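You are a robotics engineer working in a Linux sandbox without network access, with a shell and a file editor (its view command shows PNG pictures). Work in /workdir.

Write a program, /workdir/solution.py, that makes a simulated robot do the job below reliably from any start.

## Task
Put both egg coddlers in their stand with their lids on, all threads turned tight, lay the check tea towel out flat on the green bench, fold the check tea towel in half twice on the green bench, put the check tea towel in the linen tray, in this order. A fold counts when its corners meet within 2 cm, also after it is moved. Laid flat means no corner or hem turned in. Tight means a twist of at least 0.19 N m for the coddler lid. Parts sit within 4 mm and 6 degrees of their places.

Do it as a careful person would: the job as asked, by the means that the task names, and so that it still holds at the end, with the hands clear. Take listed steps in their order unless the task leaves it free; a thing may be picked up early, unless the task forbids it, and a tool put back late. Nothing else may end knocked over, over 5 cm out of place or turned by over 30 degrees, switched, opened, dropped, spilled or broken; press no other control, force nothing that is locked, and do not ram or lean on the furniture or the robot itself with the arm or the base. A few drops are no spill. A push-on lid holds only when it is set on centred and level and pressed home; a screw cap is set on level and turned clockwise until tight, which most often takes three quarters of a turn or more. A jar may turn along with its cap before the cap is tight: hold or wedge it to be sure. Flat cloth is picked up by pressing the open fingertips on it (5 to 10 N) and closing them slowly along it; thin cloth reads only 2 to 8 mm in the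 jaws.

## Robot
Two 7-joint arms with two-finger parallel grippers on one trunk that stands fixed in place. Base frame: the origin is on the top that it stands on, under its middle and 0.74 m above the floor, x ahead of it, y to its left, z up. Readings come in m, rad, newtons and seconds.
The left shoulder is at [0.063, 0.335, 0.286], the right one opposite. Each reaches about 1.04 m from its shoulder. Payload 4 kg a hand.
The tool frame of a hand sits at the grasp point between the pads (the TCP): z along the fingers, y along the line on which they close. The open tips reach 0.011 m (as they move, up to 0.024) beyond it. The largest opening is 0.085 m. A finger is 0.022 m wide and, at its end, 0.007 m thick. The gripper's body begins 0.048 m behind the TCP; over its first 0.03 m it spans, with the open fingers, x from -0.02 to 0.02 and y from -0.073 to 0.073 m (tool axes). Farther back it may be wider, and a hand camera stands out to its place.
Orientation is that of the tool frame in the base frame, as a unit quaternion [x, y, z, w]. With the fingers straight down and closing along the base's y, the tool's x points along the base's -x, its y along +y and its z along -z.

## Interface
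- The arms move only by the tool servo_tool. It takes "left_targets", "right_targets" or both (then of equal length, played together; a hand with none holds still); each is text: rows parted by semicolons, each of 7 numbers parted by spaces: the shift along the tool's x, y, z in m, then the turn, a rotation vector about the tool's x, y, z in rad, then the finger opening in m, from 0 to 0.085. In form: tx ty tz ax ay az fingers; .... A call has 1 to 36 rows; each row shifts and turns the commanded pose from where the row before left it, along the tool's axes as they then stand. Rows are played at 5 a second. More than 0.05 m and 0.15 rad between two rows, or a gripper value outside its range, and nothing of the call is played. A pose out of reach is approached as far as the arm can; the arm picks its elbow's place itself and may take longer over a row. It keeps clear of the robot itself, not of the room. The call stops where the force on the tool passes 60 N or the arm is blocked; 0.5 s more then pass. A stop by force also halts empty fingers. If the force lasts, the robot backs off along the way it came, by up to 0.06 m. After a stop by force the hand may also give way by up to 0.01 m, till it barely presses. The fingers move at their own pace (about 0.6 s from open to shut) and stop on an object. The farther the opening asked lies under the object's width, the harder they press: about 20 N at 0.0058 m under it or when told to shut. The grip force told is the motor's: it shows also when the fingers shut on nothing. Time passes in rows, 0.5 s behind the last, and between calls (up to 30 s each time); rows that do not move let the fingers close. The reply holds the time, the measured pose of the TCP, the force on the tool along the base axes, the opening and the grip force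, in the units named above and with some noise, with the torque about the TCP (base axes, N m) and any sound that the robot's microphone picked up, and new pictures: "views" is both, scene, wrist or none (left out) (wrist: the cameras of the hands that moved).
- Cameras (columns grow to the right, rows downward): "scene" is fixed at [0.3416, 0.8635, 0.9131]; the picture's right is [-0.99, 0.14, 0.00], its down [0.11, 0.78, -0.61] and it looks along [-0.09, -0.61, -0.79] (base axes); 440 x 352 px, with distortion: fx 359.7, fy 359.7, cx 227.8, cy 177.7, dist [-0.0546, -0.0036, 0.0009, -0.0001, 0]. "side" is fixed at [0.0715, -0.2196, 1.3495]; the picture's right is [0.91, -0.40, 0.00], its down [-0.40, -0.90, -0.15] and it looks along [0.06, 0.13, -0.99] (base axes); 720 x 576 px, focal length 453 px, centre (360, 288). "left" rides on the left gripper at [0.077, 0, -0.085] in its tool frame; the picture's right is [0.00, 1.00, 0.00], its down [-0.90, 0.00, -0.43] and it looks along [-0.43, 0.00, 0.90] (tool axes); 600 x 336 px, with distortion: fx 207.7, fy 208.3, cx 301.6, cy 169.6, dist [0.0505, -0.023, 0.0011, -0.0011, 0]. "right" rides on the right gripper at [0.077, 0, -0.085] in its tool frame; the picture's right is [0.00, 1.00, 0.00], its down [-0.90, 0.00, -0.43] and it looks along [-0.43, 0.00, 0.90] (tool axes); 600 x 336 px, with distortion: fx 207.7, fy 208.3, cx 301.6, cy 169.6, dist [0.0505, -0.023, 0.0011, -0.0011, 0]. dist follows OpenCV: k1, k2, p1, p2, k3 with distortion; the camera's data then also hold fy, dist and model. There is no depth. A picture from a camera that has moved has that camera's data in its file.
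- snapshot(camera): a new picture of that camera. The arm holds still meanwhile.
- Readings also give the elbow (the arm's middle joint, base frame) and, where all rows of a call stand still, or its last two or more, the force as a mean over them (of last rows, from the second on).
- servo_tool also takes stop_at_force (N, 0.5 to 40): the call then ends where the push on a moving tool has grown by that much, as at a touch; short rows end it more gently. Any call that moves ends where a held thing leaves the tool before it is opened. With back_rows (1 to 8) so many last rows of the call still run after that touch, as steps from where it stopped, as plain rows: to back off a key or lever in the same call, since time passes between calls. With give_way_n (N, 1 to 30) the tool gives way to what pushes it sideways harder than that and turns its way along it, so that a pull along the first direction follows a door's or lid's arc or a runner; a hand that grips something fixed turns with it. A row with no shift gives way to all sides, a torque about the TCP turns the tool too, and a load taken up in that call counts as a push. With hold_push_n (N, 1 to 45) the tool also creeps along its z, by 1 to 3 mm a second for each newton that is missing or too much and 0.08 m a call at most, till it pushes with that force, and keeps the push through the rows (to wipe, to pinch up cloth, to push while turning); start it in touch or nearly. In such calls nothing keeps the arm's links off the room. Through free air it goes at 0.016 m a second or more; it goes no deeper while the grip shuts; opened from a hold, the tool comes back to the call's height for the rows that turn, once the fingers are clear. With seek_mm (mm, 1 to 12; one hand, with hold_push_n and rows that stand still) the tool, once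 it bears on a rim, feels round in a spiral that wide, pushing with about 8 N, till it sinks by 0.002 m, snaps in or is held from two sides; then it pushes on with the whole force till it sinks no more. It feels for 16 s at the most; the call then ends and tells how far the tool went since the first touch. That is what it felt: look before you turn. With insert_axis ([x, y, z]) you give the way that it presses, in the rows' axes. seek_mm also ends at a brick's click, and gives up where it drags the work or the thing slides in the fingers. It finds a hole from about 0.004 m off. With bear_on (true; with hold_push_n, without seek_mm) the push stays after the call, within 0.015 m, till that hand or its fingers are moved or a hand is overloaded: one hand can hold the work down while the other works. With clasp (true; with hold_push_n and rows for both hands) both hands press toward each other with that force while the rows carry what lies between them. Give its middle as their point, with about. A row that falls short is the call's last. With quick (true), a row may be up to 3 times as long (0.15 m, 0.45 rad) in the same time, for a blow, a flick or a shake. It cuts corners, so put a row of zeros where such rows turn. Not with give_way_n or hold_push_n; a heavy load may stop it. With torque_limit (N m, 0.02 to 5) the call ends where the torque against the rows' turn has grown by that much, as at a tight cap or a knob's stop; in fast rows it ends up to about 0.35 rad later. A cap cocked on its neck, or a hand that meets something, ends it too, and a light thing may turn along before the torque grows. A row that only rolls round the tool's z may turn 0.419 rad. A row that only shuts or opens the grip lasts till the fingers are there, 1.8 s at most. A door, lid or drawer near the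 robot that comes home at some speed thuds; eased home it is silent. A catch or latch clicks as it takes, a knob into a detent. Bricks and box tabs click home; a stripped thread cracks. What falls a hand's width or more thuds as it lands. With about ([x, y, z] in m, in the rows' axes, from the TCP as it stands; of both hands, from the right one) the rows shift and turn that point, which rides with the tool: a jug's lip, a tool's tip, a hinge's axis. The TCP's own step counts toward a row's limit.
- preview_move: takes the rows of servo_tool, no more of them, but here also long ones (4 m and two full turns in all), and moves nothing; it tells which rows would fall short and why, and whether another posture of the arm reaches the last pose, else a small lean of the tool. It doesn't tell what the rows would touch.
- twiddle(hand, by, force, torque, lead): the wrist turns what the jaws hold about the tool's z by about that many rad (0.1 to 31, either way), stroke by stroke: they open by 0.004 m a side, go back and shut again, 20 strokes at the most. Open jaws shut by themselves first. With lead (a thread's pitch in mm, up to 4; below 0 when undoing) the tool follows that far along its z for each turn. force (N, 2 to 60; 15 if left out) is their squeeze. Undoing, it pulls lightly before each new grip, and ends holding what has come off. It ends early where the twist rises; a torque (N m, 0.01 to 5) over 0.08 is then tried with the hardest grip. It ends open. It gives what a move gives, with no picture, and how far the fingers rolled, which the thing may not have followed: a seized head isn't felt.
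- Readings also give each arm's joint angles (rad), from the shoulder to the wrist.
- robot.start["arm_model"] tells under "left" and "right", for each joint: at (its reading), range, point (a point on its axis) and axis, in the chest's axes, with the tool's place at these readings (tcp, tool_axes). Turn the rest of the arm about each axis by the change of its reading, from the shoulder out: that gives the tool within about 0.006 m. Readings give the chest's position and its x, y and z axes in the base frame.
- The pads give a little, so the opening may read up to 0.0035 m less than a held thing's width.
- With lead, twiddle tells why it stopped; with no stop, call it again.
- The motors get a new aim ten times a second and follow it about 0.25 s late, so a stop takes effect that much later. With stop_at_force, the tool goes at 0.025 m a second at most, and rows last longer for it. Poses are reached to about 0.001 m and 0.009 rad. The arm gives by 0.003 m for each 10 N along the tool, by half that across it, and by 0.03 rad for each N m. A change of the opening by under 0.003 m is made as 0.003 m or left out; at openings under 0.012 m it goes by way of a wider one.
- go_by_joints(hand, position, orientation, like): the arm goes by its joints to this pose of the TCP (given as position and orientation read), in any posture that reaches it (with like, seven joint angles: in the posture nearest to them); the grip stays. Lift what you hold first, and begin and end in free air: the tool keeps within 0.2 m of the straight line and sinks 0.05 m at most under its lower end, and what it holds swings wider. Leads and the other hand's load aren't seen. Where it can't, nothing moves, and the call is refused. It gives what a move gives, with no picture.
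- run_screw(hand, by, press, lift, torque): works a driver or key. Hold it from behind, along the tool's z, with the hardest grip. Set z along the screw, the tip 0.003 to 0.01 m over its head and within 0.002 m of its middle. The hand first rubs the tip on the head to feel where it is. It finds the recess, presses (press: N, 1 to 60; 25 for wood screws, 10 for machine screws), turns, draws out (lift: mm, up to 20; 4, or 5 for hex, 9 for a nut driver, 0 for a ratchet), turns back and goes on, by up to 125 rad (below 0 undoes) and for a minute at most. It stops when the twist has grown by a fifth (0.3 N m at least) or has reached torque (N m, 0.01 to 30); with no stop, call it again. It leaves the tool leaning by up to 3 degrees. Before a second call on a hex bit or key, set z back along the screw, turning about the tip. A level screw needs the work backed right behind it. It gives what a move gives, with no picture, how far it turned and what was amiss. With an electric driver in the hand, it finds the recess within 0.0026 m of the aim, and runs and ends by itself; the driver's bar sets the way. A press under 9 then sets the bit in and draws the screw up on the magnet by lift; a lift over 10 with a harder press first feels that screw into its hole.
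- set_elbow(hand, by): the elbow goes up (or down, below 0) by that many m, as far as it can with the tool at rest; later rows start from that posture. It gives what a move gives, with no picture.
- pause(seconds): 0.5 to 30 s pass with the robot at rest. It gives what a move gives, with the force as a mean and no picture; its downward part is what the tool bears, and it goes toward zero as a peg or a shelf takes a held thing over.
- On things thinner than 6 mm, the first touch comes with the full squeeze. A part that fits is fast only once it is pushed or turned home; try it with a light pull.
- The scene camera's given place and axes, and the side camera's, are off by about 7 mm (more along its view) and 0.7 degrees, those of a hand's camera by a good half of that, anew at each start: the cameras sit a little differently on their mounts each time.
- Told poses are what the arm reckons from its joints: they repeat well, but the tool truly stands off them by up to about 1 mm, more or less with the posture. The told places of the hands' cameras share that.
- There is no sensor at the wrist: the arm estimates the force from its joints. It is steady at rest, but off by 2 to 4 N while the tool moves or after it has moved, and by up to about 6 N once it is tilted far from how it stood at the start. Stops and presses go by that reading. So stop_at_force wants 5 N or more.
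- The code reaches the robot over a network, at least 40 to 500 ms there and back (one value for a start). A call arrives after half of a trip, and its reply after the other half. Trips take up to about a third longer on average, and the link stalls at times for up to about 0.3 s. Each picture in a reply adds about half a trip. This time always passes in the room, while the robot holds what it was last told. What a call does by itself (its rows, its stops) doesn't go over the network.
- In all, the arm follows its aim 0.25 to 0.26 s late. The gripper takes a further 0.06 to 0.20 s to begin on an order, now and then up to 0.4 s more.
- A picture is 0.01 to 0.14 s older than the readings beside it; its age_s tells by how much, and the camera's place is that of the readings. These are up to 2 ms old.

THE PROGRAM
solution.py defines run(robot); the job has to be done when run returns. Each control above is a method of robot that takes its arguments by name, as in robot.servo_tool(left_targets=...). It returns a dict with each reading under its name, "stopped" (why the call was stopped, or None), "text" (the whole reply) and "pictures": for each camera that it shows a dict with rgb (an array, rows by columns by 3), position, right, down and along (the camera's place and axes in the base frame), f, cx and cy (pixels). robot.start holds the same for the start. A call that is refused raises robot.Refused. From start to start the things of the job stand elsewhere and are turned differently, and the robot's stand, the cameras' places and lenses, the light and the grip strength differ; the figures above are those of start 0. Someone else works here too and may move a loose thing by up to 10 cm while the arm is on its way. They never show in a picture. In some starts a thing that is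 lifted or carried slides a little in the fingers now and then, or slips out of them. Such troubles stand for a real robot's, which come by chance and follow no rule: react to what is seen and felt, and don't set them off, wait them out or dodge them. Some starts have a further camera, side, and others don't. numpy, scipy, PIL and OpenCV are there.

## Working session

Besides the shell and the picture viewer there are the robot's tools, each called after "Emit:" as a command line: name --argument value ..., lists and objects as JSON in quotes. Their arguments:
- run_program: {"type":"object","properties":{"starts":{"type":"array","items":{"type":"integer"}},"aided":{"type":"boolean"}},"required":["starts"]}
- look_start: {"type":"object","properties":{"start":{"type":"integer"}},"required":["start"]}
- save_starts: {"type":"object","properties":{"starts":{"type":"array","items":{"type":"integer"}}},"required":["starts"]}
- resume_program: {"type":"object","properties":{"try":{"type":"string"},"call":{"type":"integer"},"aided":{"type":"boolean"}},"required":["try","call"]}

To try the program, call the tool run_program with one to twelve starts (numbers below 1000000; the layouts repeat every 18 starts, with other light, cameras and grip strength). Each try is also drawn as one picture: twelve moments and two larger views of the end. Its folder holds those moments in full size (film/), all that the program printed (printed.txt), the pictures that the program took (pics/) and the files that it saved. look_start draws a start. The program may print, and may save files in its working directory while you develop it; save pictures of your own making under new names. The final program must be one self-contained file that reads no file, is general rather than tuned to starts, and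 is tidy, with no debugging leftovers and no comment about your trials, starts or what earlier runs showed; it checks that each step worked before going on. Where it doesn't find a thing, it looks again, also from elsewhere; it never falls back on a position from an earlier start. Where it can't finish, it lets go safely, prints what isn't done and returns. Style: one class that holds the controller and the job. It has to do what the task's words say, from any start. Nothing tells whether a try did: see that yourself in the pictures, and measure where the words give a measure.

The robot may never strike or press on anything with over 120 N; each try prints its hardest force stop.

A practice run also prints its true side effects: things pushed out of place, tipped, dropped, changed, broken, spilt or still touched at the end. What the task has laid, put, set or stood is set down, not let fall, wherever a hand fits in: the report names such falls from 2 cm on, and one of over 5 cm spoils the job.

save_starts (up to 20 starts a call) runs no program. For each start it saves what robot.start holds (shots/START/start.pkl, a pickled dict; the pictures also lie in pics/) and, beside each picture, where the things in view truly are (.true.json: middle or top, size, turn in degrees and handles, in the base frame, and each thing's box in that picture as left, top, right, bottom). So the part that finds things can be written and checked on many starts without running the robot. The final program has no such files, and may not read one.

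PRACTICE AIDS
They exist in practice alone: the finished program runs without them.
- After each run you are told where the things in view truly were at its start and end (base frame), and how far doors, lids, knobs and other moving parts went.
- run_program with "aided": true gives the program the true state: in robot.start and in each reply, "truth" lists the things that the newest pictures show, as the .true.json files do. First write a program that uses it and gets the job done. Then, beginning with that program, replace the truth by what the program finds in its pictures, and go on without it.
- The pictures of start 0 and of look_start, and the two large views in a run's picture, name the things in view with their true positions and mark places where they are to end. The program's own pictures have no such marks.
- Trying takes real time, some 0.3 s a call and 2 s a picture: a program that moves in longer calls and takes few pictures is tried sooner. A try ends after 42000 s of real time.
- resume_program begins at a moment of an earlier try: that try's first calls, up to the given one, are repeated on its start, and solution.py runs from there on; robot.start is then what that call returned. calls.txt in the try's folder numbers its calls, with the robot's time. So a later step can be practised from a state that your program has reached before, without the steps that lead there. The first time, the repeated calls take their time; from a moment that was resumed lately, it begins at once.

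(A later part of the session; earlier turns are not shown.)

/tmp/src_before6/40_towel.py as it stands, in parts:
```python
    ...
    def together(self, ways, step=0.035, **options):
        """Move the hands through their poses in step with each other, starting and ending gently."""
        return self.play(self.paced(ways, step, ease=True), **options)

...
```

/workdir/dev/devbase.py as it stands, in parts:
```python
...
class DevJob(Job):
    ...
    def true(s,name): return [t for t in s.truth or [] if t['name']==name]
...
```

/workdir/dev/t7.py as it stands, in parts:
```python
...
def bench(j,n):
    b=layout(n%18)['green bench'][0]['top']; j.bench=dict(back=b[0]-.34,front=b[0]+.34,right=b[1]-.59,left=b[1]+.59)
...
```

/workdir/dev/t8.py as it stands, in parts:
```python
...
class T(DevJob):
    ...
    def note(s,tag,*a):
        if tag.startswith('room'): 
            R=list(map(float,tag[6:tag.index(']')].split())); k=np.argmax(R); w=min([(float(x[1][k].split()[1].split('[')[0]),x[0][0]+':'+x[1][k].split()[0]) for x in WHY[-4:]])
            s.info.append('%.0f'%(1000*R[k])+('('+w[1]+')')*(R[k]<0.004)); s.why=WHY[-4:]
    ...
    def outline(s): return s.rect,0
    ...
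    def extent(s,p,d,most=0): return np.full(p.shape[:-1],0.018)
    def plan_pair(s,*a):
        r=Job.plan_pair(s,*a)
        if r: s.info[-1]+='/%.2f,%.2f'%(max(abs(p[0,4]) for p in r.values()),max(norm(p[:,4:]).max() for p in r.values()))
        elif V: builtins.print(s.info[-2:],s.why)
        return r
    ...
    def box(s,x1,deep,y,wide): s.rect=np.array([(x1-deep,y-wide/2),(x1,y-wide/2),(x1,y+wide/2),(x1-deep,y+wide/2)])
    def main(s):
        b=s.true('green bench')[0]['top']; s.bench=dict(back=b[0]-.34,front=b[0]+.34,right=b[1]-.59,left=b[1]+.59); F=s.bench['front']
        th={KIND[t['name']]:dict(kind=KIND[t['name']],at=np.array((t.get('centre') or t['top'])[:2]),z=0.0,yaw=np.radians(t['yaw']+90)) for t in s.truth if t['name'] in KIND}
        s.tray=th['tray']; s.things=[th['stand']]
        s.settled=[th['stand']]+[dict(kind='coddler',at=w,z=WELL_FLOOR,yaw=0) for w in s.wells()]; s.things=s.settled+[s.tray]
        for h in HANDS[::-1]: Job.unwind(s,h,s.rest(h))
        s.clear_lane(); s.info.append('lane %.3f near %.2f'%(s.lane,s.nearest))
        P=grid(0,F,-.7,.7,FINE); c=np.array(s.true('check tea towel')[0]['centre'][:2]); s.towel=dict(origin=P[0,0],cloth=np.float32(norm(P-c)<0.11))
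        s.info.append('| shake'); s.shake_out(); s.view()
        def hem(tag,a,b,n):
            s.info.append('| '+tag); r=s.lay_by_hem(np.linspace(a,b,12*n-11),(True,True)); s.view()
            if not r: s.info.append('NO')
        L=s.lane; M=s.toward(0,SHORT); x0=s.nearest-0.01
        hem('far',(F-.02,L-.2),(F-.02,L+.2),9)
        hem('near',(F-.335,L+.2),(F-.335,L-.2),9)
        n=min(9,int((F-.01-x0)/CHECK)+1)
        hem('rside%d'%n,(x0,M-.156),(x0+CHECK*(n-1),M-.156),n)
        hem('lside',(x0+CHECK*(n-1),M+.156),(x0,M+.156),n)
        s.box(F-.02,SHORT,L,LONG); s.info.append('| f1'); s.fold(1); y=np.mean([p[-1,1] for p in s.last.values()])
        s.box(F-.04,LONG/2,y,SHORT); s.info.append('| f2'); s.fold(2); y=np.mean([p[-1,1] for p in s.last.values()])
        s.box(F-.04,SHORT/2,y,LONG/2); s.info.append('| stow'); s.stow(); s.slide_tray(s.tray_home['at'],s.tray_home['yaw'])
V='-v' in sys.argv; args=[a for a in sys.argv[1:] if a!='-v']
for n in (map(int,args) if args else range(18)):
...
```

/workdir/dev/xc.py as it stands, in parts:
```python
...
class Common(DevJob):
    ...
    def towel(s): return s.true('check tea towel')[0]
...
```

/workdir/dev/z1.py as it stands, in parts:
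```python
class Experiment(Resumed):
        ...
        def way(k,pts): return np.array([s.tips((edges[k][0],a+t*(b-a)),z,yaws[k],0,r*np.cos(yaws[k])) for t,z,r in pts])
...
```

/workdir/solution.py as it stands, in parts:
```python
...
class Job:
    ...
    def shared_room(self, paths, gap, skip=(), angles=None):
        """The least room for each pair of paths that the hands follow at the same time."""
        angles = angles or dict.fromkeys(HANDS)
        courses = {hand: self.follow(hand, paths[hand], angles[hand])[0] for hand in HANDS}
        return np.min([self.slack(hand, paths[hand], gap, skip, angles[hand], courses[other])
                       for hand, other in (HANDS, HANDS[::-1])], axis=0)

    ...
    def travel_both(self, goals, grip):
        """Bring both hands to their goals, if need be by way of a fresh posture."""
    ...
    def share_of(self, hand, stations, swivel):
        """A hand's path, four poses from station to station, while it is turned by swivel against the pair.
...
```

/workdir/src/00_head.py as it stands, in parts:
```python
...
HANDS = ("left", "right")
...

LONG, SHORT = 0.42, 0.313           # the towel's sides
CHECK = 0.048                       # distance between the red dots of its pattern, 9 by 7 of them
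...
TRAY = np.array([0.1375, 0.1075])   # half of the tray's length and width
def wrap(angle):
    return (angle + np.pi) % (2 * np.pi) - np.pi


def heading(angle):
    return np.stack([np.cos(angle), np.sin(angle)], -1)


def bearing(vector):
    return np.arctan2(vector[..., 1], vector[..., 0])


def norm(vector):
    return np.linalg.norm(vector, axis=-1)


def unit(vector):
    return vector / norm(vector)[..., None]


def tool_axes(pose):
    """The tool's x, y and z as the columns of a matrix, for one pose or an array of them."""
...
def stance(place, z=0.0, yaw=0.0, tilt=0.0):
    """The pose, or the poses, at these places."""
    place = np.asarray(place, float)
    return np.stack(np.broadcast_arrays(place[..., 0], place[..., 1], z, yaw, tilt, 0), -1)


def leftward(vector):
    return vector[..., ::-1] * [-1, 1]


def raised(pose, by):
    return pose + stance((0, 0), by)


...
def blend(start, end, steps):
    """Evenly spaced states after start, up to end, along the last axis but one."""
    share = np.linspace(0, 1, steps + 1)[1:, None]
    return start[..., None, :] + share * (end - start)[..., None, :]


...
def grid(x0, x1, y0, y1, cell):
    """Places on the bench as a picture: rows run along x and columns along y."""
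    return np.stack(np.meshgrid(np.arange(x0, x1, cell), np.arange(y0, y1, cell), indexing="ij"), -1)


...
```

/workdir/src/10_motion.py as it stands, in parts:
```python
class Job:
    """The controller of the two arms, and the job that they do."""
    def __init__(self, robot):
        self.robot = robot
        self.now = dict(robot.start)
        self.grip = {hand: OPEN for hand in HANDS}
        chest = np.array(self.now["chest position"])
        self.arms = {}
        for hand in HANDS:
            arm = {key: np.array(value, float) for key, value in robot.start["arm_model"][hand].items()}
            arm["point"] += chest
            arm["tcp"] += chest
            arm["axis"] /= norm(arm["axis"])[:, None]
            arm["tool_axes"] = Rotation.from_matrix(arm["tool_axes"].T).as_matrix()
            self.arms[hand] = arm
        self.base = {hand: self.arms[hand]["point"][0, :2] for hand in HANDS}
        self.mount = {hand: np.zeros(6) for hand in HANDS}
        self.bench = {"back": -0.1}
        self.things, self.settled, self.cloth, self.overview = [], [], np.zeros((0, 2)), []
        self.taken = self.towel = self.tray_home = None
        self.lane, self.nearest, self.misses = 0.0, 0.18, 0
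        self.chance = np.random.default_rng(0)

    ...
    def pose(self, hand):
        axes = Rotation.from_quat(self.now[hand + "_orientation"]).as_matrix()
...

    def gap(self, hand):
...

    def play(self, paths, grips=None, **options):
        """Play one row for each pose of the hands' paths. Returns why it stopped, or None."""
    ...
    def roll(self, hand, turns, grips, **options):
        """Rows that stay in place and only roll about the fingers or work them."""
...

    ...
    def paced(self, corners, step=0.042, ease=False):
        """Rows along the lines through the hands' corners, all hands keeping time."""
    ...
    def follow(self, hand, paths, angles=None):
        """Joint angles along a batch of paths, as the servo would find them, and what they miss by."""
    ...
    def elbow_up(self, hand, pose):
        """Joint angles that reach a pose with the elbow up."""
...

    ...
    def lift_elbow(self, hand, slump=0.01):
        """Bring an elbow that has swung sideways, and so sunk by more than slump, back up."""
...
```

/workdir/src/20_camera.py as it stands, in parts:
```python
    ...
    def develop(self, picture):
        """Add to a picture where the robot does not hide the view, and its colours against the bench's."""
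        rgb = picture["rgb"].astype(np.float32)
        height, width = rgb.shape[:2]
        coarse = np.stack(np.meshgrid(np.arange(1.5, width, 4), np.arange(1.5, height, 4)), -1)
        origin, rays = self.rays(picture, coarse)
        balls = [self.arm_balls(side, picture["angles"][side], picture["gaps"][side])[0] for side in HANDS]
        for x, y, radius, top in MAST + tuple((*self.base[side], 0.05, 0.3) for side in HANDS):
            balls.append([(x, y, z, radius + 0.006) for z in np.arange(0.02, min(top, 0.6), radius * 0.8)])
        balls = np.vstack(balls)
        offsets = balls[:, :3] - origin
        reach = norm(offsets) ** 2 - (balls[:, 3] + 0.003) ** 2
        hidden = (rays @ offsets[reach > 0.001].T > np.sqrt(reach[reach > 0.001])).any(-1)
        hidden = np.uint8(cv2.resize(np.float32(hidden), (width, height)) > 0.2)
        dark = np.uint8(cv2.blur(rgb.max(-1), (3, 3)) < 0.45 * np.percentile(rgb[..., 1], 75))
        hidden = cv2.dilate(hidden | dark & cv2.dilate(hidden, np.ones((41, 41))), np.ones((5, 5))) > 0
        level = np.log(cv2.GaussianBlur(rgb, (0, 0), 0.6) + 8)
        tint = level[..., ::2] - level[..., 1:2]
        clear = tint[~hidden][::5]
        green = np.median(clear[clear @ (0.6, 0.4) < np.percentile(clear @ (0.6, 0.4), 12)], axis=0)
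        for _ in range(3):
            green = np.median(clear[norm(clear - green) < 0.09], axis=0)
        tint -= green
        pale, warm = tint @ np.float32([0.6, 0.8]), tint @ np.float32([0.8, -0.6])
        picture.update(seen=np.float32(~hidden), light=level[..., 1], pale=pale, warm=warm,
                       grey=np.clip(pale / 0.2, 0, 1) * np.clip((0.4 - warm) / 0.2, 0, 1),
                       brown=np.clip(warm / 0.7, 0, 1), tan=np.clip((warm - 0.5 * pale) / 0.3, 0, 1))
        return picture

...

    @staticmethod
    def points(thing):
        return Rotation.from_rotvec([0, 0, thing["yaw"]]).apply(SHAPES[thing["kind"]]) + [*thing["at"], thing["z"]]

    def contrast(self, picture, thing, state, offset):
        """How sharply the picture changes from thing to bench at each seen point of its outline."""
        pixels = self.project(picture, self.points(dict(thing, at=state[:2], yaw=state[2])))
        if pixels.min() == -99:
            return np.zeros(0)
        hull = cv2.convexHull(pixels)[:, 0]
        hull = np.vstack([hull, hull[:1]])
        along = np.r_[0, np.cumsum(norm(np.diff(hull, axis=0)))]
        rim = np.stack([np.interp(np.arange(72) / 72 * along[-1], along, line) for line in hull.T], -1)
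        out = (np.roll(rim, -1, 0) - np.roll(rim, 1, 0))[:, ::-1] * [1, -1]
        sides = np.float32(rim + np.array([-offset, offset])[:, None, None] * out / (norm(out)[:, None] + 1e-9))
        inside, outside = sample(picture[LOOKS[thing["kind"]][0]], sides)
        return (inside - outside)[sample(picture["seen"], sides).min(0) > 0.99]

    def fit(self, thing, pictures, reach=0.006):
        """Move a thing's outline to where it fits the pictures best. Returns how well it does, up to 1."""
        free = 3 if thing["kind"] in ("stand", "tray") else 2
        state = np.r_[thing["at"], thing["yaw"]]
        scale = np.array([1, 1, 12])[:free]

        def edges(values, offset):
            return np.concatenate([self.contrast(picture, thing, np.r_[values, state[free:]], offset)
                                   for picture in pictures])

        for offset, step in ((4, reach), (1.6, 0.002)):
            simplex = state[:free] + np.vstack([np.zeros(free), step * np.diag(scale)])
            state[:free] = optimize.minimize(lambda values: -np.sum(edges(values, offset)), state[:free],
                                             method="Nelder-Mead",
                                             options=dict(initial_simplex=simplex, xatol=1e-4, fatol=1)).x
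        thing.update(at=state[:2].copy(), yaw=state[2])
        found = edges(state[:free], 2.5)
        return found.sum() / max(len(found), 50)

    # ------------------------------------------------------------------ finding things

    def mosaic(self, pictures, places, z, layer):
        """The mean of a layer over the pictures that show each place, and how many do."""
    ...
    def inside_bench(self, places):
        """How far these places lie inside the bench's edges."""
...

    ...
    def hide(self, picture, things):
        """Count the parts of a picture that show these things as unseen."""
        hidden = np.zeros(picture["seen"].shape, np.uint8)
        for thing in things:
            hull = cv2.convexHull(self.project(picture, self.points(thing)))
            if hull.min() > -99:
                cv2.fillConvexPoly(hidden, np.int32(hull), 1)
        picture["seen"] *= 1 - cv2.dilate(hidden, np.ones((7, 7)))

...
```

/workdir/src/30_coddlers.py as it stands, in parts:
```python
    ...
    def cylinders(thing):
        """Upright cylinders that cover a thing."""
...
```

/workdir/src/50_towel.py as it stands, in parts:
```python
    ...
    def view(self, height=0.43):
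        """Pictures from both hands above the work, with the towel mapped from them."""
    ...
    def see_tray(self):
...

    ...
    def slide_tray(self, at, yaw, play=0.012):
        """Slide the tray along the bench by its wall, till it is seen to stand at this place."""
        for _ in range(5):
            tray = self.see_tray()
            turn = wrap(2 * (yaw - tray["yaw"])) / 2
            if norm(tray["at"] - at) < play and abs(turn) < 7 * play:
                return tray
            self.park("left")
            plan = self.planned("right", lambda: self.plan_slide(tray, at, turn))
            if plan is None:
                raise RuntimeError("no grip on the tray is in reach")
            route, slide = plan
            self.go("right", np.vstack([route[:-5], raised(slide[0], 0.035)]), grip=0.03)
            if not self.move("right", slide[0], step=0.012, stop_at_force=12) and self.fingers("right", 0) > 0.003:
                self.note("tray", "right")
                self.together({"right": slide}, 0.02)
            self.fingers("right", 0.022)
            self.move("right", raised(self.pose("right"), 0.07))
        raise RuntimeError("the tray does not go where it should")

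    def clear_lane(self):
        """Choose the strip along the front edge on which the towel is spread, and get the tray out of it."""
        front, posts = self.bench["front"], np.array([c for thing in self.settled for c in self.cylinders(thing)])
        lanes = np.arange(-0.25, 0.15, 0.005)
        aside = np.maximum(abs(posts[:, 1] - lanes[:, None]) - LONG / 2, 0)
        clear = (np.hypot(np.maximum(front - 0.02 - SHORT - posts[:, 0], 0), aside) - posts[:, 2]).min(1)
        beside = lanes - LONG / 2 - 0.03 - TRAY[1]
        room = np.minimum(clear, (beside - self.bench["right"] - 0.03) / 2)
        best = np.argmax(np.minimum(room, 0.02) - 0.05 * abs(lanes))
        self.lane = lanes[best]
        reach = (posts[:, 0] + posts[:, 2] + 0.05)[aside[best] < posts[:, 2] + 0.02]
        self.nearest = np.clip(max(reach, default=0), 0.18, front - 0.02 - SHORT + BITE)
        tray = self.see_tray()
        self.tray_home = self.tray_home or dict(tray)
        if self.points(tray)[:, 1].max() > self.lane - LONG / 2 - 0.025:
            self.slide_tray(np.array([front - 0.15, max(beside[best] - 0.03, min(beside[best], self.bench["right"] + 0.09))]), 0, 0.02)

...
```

View /workdir/view/a.png

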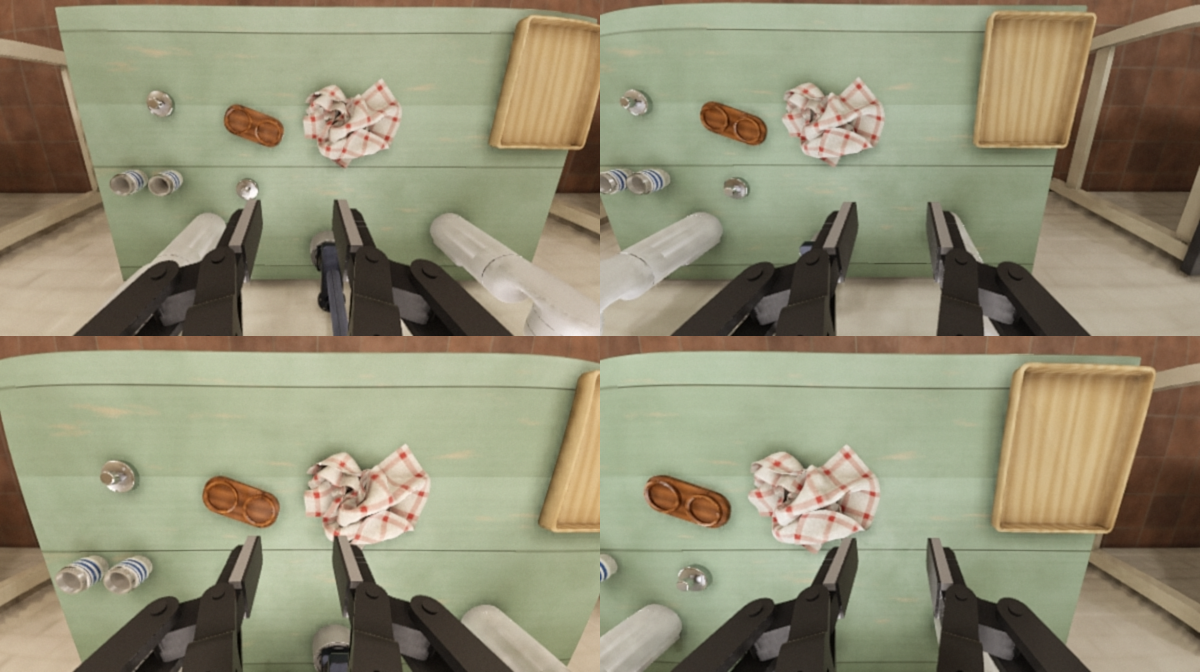

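```bash
cd /workdir && cp -r src /tmp/src_ctx6 && python3 - <<'E'
import re
def sub(path,a,b,count=1):
    s=open(path).read(); assert a in s,(path,a); open(path,'w').write(s.replace(a,b,count))
h='src/00_head.py'
s=open(h).read(); a=s.index('LONG, SHORT ='); b=s.index('TRAY = ')
s=s[:a]+'''LONG, SHORT = 0.432, 0.314          # the towel's sides
FINE = 0.002                        # grain of the map of the towel
TIP = 0.026                         # height of the TCP while the fingertips stand on cloth
BITE = 0.031                        # how far from a hem it is pinched
RUN_UP = 0.014                      # a scooping finger comes down this far outside the cloth
'''+s[b:]
open(h,'w').write(s)

c='src/20_camera.py'
sub(c,'''        coarse = np.stack(np.meshgrid(np.arange(1.5, width, 4), np.arange(1.5, height, 4)), -1)
        origin, rays = self.rays(picture, coarse)
''','''        origin, rays = self.rays(picture, grid(1.5, height, 1.5, width, 4)[..., ::-1])
''')
sub(c,'''        """Count the parts of a picture that show these things as unseen."""
        hidden = np.zeros(picture["seen"].shape, np.uint8)
''','''        """Count the parts of a picture that show the floor, or these things, as unseen."""
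        height, width = picture["seen"].shape
        origin, rays = self.rays(picture, grid(1.5, height, 1.5, width, 4)[..., ::-1])
        inside = self.inside_bench(origin + origin[2] * rays / np.maximum(-rays[..., 2:], 0.01))
        picture["seen"] *= cv2.resize(inside, (width, height)) > -0.006
        hidden = np.zeros((height, width), np.uint8)
''')

c='src/45_cloth.py'
s=open(c).read()
a=s.index('    def plan_pair('); 
s=s[:a]+'''    @staticmethod
    def station(places, z=0.0):
        """The station of fingertips at these two places (left, right)."""
        line = places[0] - places[1]
        return np.r_[places.mean(0), z, wrap(bearing(line) - np.pi / 2), norm(line)]

    def plan_pair(self, places, closings, stations, skip=(), rise=(0, 0, 0.06)):
        """Paths that lift two pinches (left, right) to the first station, such that the others can follow."""
        first = self.station(places)
        lift = np.array([first, first + np.r_[rise, 0, 0], stations[0]])
        ups, downs = {}, {}
        for hand, closing, flips in zip(HANDS, closings, ([0, 0, 1, 1], [0, 1, 0, 1])):
            swivels = bearing(closing) - first[3] + np.array([0.5, -0.5]) * np.pi
            squared = swivels - wrap(4 * swivels) / 4
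            ups[hand] = np.array([self.share_of(hand, lift, (a, a, b)) for a, b in zip(swivels, squared)])[flips]
            downs[hand] = np.array([self.share_of(hand, stations, b) for b in squared])[flips]
        room, twist = np.inf, 0
        for paths in (ups, downs):
            angles = {hand: np.array([self.elbow_up(hand, path[0]) for path in paths[hand]]) for hand in HANDS}
            room = np.minimum(room, self.shared_room(paths, 0.02, skip, angles))
            twist += sum(abs(self.twist(hand, paths[hand])).max(1) for hand in HANDS)
        best = np.argmax(np.minimum(room, 0.012) - 0.0005 * twist * (room > 0.004))
        self.note("room %s twist %s" % (room, twist))
        return {hand: ups[hand][best] for hand in HANDS} if room[best] > 0 else None

    def pinching(self):
        return all(self.gap(hand) > 0.0012 for hand in HANDS)

    def apart(self):
        """The distance between the fingertips of the two hands."""
        left, right = (self.pose(hand)[:3] + TIP * tool_axes(self.pose(hand))[:, 2] for hand in HANDS)
        return norm(left - right)

    def press_along(self, rows, gaps, push, height=0.0):
        """Set the fingertips down, at this height, and keep them pressed on through the rows."""
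        self.travel_both({hand: raised(path[0], 0.055) for hand, path in rows.items()}, gaps[0])
        for hand in HANDS:
            self.lift_elbow(hand, 0.02)
        self.together({hand: raised(path[0], height + 0.001) for hand, path in rows.items()}, 0.025)
        self.play({hand: raised(path, self.pose(hand)[2] - path[0, 2]) for hand, path in rows.items()},
                  dict.fromkeys(HANDS, gaps), hold_push_n=push)
        self.note("pressed")

    def pinch(self, paths, inward=np.zeros(2), width=0.035, step=0.0):
        """Take the cloth at the start of the paths.

        Tips that both stand on the cloth gather its top layer. To scoop up all layers at an edge, one tip
        waits on the cloth while the other, lower by step, comes inward along the bench.
        """
        gaps = width * (1 - np.clip(np.arange(-5, 11) / 8, 0, 1))
        rolls = np.minimum(step / (gaps + 0.007), 0.2)
        rows = {}
        for hand, path in paths.items():
            rows[hand] = path[0] - stance(np.outer(gaps / 2 + TIP * rolls, inward))
            rows[hand][:, 5] = rolls * (leftward(heading(path[0, 3])) @ inward)
        self.press_along(rows, gaps, 13, step / 2)

    def lift_off(self):
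        self.play(self.paced({hand: raised(self.pose(hand), 0.09) for hand in HANDS}, 0.02))

    def release(self):
        poses = {hand: np.tile(self.pose(hand), (4, 1)) for hand in HANDS}
        self.play(poses, dict.fromkeys(HANDS, [0.008, 0.016, 0.024, 0.024]))
        self.lift_off()

    def stretch(self):
        """Move the hands apart till the cloth that hangs between them is taut."""
        more = (LONG - 0.032 - self.apart()) / 2
        if more > 0.004:
            self.together({hand: self.pose(hand) + stance((0, side * more)) for hand, side in zip(HANDS, (1, -1))},
                          0.008, stop_at_force=7)

    def hang(self, paths, scoop=(), stretch=False):
        """Pinch the cloth and lift it along the paths. If a hand loses it, it is put back, and this is False."""
        self.pinch(paths, *scoop)
        done = 1
        while self.pinching() and done < 9:
            self.together({hand: path[done:done + 4] for hand, path in paths.items()}, 0.03 if done > 1 else 0.02)
            done += 4
        if stretch and self.pinching():
            self.stretch()
        self.misses = 0 if self.pinching() else self.misses + 1
        if self.misses:
            self.together({hand: raised(path[done - 1::-1], 0.004) for hand, path in paths.items()})
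            self.release()
        return not self.misses

    def lay(self, stations):
        """Carry the hanging cloth through the stations and let go of it."""
        for hand in HANDS:
            self.lift_elbow(hand, 0.02)
        self.together({hand: self.share_of(hand, stations, self.pose(hand)[3] - stations[0, 3]) for hand in HANDS})
        self.note("laid")
        self.release()

    def drag(self, places, goals):
        """Slide a single layer over the bench with closed fingertips. False if that is out of reach."""
        stations = np.array([self.station(pair, 0.001) for pair in blend(places, goals, 2).swapaxes(0, 1)])
        stations = np.vstack([self.station(places, 0.001), stations])
        for swivel in (0, -np.pi / 2, np.pi / 2):
            paths = {hand: self.share_of(hand, stations, side * swivel)[None] for hand, side in zip(HANDS, (1, -1))}
            angles = {hand: self.elbow_up(hand, path[0, 0])[None] for hand, path in paths.items()}
            if self.shared_room(paths, 0, (), angles)[0] > 0:
                pace = np.clip(np.arange(-4, 10), 0, 8)
                self.press_along({hand: path[0, pace] for hand, path in paths.items()}, np.zeros(len(pace)), 8)
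                self.lift_off()
                return True
        return False

'''
open(c,'w').write(s)

t='src/50_towel.py'
s=open(t).read()
a=s.index('    def clear_lane(')
s=s[:a]+'''    def beside_stand(self, ys, wide, deep):
        """How far a strip of this size along the front edge, at each of these ys, stays from the stand."""
        posts = np.array([cylinder for thing in self.settled for cylinder in self.cylinders(thing)])
        aside = np.maximum(abs(posts[:, 1] - ys[:, None]) - wide / 2, 0)
        return (np.hypot(np.maximum(self.bench["front"] - deep - posts[:, 0], 0), aside) - posts[:, 2]).min(1)

    def clear_lane(self):
        """Choose the strip along the front edge on which the towel is spread, and get the tray out of it."""
        lanes, right = np.arange(-0.25, 0.15, 0.005), self.bench["right"]
        beside = lanes - LONG / 2 - 0.03 - TRAY[1]
        room = np.minimum(self.beside_stand(lanes, LONG, SHORT + 0.015), (beside - right - 0.03) / 2)
        best = np.argmax(np.minimum(room, 0.02) - 0.05 * abs(lanes))
        self.lane = lanes[best]
        if self.points(self.see_tray())[:, 1].max() > self.lane - LONG / 2 - 0.025:
            y = np.clip(right + 0.09, beside[best] - 0.03, beside[best])
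            self.slide_tray(np.array([self.bench["front"] - 0.15, y]), 0, 0.02)

    # ------------------------------------------------------------------ the towel

    def middle(self, wide, deep):
        """The y nearest to the robot's middle for a strip of this size between the tray and the stand."""
        ys = np.linspace(self.lane - max(LONG - wide, 0) / 2, max(self.lane, 0), 50)
        return ys[np.argmax(np.minimum(self.beside_stand(ys, wide, deep), 0.02) - 0.05 * abs(ys))]

    def over_edge(self, length, apart, end, y):
        """Stations that let cloth of this length hang, then draw it in over the bench's front edge."""
        front, high = self.bench["front"], length + 0.025
        return np.array([(x, y, z, 0, apart) for x, z in (
            (front - 0.15, high), (front + 0.045, high - 0.01), (front + 0.06, high / 2), (front + 0.045, 0.073),
            (front - 0.02, 0.048), (end + 0.03, 0.028), (end, 0.02), (end, 0.005))])

    def draw_in(self, apart):
        """Stations that lay the towel out behind an edge that is held this far apart."""
        front, length = self.bench["front"], (SHORT if apart > SHORT else LONG) - BITE
        wide = max(apart + 0.03, SHORT)
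        for end in np.linspace(max(front - 0.02 - length, 0.18), front - SHORT + 0.02, 6):
            y = self.middle(wide, front - end + BITE)
            if y > self.lane - 0.01 and self.beside_stand(np.array([y]), wide, front - end + BITE)[0] > 0.01:
                break
        return self.over_edge(length, apart, end, y)

    def lay_away(self, apart):
        """Stations that lay the towel out away from the robot, till the held hem hangs over the front edge."""
        start = max(self.bench["front"] - 0.335, 0.18)
        return np.array([(start + ahead, self.lane, z, 0, apart) for ahead, z in (
            (0, 0.31), (0.1, 0.26), (0.22, 0.17), (0.305, 0.075), (0.365, 0.04), (0.37, 0.01))])

    def draw_out(self, places, closings, way):
        """Hang the towel from two places, stretch it and lay it that way. False if they are out of reach."""
        paths = self.plan_pair(places, closings, way(norm(places[0] - places[1])))
        if paths and self.hang(paths, stretch=True):
            self.lay(way(self.apart() - 0.003))
        return bool(paths)

    def shake_out(self):
        """Draw out a towel that shows no hem by two places far apart, rather on its free far side."""
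        depth = ndimage.distance_transform_edt(self.towel["cloth"]) * FINE
        ring = self.towel["origin"] + FINE * np.argwhere(abs(depth - min(0.028, depth.max() / 2)) < FINE)
        ring = ring[np.min([norm(ring - base) for base in self.base.values()], 0) > 0.22]
        ways = heading(self.chance.uniform(-1.2, 1.2, (12, 1)) + np.array([1, -1]) * self.chance.uniform(1, np.pi / 2))
        pairs = ring[np.argmax(ways @ ring.T, -1)] if len(ring) else []
        for places in sorted(pairs, key=lambda pair: -norm(pair[0] - pair[1])):
            line = places[0] - places[1]
            if norm(line) > 0.1 and self.draw_out(places, [leftward(unit(line))] * 2, self.draw_in):
                return
        raise RuntimeError("no grip on the towel is in reach")

    def hem_grips(self, hem, corners):
        """Where to pinch a hem near its two ends, and the ways into the cloth there."""
        places, inwards = [], []
        for piece, corner, sense in zip((hem[9::-1], hem[-10:]), corners, (-1, 1)):
            onward = unit(piece[-2] - piece[0])
            inward = sense * leftward(onward)
            place = piece[-3] + (BITE - 0.001) * inward
            beyond = self.extent(place - 0.01 * inward, onward) - 0.018 if corner else 0
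            places.append(place + (beyond - self.misses % 3 * (0.006 if corner else 0.02)) * onward)
            inwards.append(inward)
        return np.array(places), np.array(inwards)

    @staticmethod
    def whole(hem, corners):
        """Whether this is one of the long hems, from corner to corner."""
        return all(corners) and norm(hem[0] - hem[-1]) > LONG - 0.055

    def lay_by_hem(self, hem, corners):
        """Draw the towel out by a hem. False if that is out of reach.

        A hem that is drawn in ends up rolled. So a whole long one is laid away, to hang free over the edge.
        """
        places, inwards = self.hem_grips(hem, corners)
        facing = abs(self.station(places)[3])
        return (facing > 1.1 and self.whole(hem, corners) and self.draw_out(places[::-1], inwards[::-1], self.lay_away)
                or facing < 2 and self.draw_out(places, inwards, self.draw_in)
                or facing > 1.1 and self.draw_out(places[::-1], inwards[::-1], self.draw_in))

    def promise(self, candidate):
        """How much drawing the towel out by this hem is likely to help. The near one was held last."""
        hem, corners = candidate
        _, _, _, facing, length = self.station(hem[[0, -1]])
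        return (length + 0.02 * sum(corners) + 0.1 * self.whole(hem, corners) - 0.12 * (abs(facing) < 0.5)
                + 0.02 * (abs(facing) < 2) + self.chance.uniform(0, 0.03 + 0.03 * self.misses))

    def pull_in(self):
        """Pull a towel that lies flat, but hangs over the front edge, onto the bench. False if it does not."""
        corners = self.outline()[0]
        near, front = corners[[3, 0]], self.bench["front"]
        along = unit(near[0] - near[1])
        if (corners[1:3, 0].min() < front - 0.01 or near[:, 0].min() < front - SHORT - 0.005 or along[1] < 0.96
                or abs(norm(near[0] - near[1]) - LONG) > 0.03):
            return False
        for inset in (0.03, 0.05, 0.08):
            places = near + np.outer((-inset, inset), along) - 0.03 * leftward(along)
            goals = np.array([(front - SHORT + 0.015, self.lane + side * (LONG / 2 - inset + 0.002)) for side in (1, -1)])
            if self.drag(places, goals):
                return True
        return False

    def measures(self, wide, deep, play):
        """Whether the towel lies as a clean rectangle of this size along y and x."""
        corners, stray = self.outline()
        sides = norm(corners - np.roll(corners, -1, 0)) - (deep, wide, deep, wide)
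        self.note("sides %s stray %.4f" % (sides, stray))
        return stray < 0.012 and abs(sides - 0.003).max() < play

    def spread_towel(self):
        for _ in range(25):
            self.view()
            if len(self.cloth) == 0:
                raise RuntimeError("the towel cannot be found")
            if self.measures(LONG, SHORT, 0.013):
                return
            hems = sorted((hem for hem in self.hems() if len(hem[0]) > 42), key=self.promise, reverse=True)
            if not self.pull_in() and not any(self.lay_by_hem(*hem) for hem in hems):
                self.shake_out()
        raise RuntimeError("the towel does not come to lie flat")

    def fold_once(self):
        """Lift the flat towel by its middle line, and draw it in so that one half trails on the other."""
        corners = self.outline()[0]
        ends = (corners[[0, 1]] + corners[[3, 2]]) / 2
        along = unit(ends[1] - ends[0])
        places = ends + np.outer((1, -1), (0.022 + 0.005 * self.misses) * along)
        stations = self.over_edge(LONG / 2, norm(places[1] - places[0]), self.bench["front"] - 0.02 - LONG / 2,
                                  self.middle(SHORT + 0.03, LONG / 2 + 0.04))
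        for order in (-1, 1) if ends[0, 1] > -0.02 else (1, -1):
            if paths := self.plan_pair(places[::order], [leftward(along)] * 2, stations):
                if self.hang(paths):
                    self.lay(stations)
                return
        raise RuntimeError("the towel's middle is out of reach")

    def side_grips(self, ends, inset):
        """Two places this far inside one side of the towel, near its ends, and the way inward."""
        along = unit(ends[1] - ends[0])
        return ends + np.outer((1, -1), 0.021 * along) + inset * leftward(along), leftward(along)

    def fold_again(self):
        """Scoop up the right side of the doubled towel, and turn it over onto the left side."""
        corners = self.outline()[0]
        places, inward = self.side_grips(corners[[0, 1]], 0.029)
        goals = self.side_grips(corners[[3, 2]], -0.019)[0]
        for order in (1, -1):
            stations = np.array([self.station((places + share * (goals - places))[::order], z) for share, z in (
                (0.3, 0.075), (0.5, 0.085), (0.8, 0.055), (0.97, 0.025), (1, 0.012))])
            if paths := self.plan_pair(places[::order], [inward] * 2, stations, rise=np.r_[0.018 * inward, 0.035]):
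                if self.hang(paths, (inward, 0.028 + RUN_UP, 0.003)):
                    self.lay(stations)
                return
        raise RuntimeError("the side of the towel is out of reach")

    def fold(self, way, before, after):
        """Fold the towel that way, from one size to the other. A grip that misses is tried again."""
        for _ in range(4):
            way()
            self.view(0.28)
            if self.measures(*after, 0.012):
                return
            if not self.measures(*before, 0.013):
                break
        raise RuntimeError("a fold came out badly")

    def stow(self):
        """Bring the tray beside the folded towel, and draw the towel in over its rim by the last fold."""
        edge = self.outline()[0][:2]
        tray = self.slide_tray(edge.mean(0) - (0, TRAY[1] + 0.045), 0)
        self.view(0.28)
        places, inward = self.side_grips(self.outline()[0][:2], 0.042)
        across = heading(wrap(2 * tray["yaw"]) / 2 + np.pi / 2)
        pair = tray["at"] + np.outer((1, -1), leftward(across)) * norm(places[0] - places[1]) / 2
        for order in (1, -1):
            stations = np.array([self.station(pair[::order] + aside * across, z) for aside, z in (
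                (0.13, 0.075), (0.05, 0.065), (0, 0.043), (-0.03, 0.025), (-0.04, 0.014))])
            if paths := self.plan_pair(places[::order], [inward] * 2, stations, (tray,), np.r_[-0.01 * inward, 0.04]):
                if self.hang(paths, (inward, 0.04 + RUN_UP, 0.005)):
                    self.lay(stations)
                self.view(0.28)
                return
        raise RuntimeError("the folded towel is out of reach")

    def do_towel(self):
        self.clear_lane()
        self.spread_towel()
        self.fold(self.fold_once, (LONG, SHORT), (SHORT, LONG / 2))
        self.fold(self.fold_again, (SHORT, LONG / 2), (SHORT / 2, LONG / 2))
        self.stow()
        self.slide_tray(self.tray_home["at"], self.tray_home["yaw"])
'''
s=s.replace('''                self.note("tray", "right")
''','''                self.note("tray", "right")
                self.tray_home = self.tray_home or dict(tray)
''')
open(t,'w').write(s)
sub('src/00_head.py','self.lane, self.nearest, self.misses = 0.0, 0.18, 0','self.lane, self.misses = 0.0, 0')

t='dev/t8.py'
s=open(t).read()
a=s.index("        s.clear_lane()"); b=s.index("V='-v'")
s=s[:a]+'''        s.clear_lane(); s.info.append('lane %.3f'%(s.lane))
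        P=grid(0,F,-.7,.7,FINE); c=np.array(s.true('check tea towel')[0]['centre'][:2]); s.towel=dict(origin=P[0,0],cloth=np.float32(norm(P-c)<0.11))
        def hem(tag,a,b,n):
            s.info.append('| '+tag); r=s.lay_by_hem(np.linspace(a,b,12*n-11),(True,True)); s.view()
            if not r: s.info.append('NO')
        L=s.lane
        if not Q:
            s.info.append('| shake'); s.shake_out(); s.view(); x0,M=s.draw_in(0.28)[-1,:2]; x0-=0.01
            hem('near',(F-.335,L+.2),(F-.335,L-.2),9)
            n=min(9,int((F-.01-x0)/0.048)+1)
            hem('rside%d'%n,(x0,M-.156),(x0+0.048*(n-1),M-.156),n)
            hem('lside',(x0+0.048*(n-1),M+.156),(x0,M+.156),n)
        hem('far',(F-.02,L-.2),(F-.02,L+.2),9)
        s.box(F,0.24,L,LONG); s.info.append('| pull %s'%s.pull_in()); s.view()
        s.box(F-.015,SHORT,L,LONG); s.info.append('| f1'); s.fold_once(); s.view(0.28); y=s.last[0][-1,1]
        s.box(F-.04,LONG/2,y,SHORT); s.info.append('| f2 y%.2f'%y); s.fold_again(); s.view(0.28)
        s.box(F-.04,LONG/2,y+SHORT/4,SHORT/2); s.info.append('| stow'); s.stow(); s.slide_tray(s.tray_home['at'],s.tray_home['yaw'])
'''+s[b:].replace("args=[a for a in sys.argv[1:] if a!='-v']","Q='-q' in sys.argv; args=[a for a in sys.argv[1:] if a[0]!='-']").replace('def plan_pair(s,*a)','XX')
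s=s.replace("def plan_pair(s,*a):\n        r=Job.plan_pair(s,*a)","def plan_pair(s,*a,**k):\n        r=Job.plan_pair(s,*a,**k)")
open(t,'w').write(s)
E
./build.sh dev/devbase.py && (python3 dev/t8.py -q 0 1 2 3 4 5 6 7 8 > /tmp/a.txt & python3 dev/t8.py -q 9 10 11 12 13 14 15 16 17 > /tmp/b.txt; wait; cat /tmp/a.txt /tmp/b.txt | cut -c1-330)
```

```text
Traceback (most recent call last):
  File "<stdin>", line 359, in <module>
  File "<stdin>", line 3, in sub
AssertionError: ('src/00_head.py', 'self.lane, self.nearest, self.misses = 0.0, 0.18, 0')
Traceback (most recent call last):
  File "/workdir/dev/t8.py", line 57, in <module>
    for n in (map(int,args) if args else range(18)):
              ^^^^^^^^^^^^^^^^^^^^^^^^^^^^^^^^^^^^
ValueError: invalid literal for int() with base 10: '-q'
Traceback (most recent call last):
  File "/workdir/dev/t8.py", line 57, in <module>
    for n in (map(int,args) if args else range(18)):
              ^^^^^^^^^^^^^^^^^^^^^^^^^^^^^^^^^^^^
ValueError: invalid literal for int() with base 10: '-q'
```

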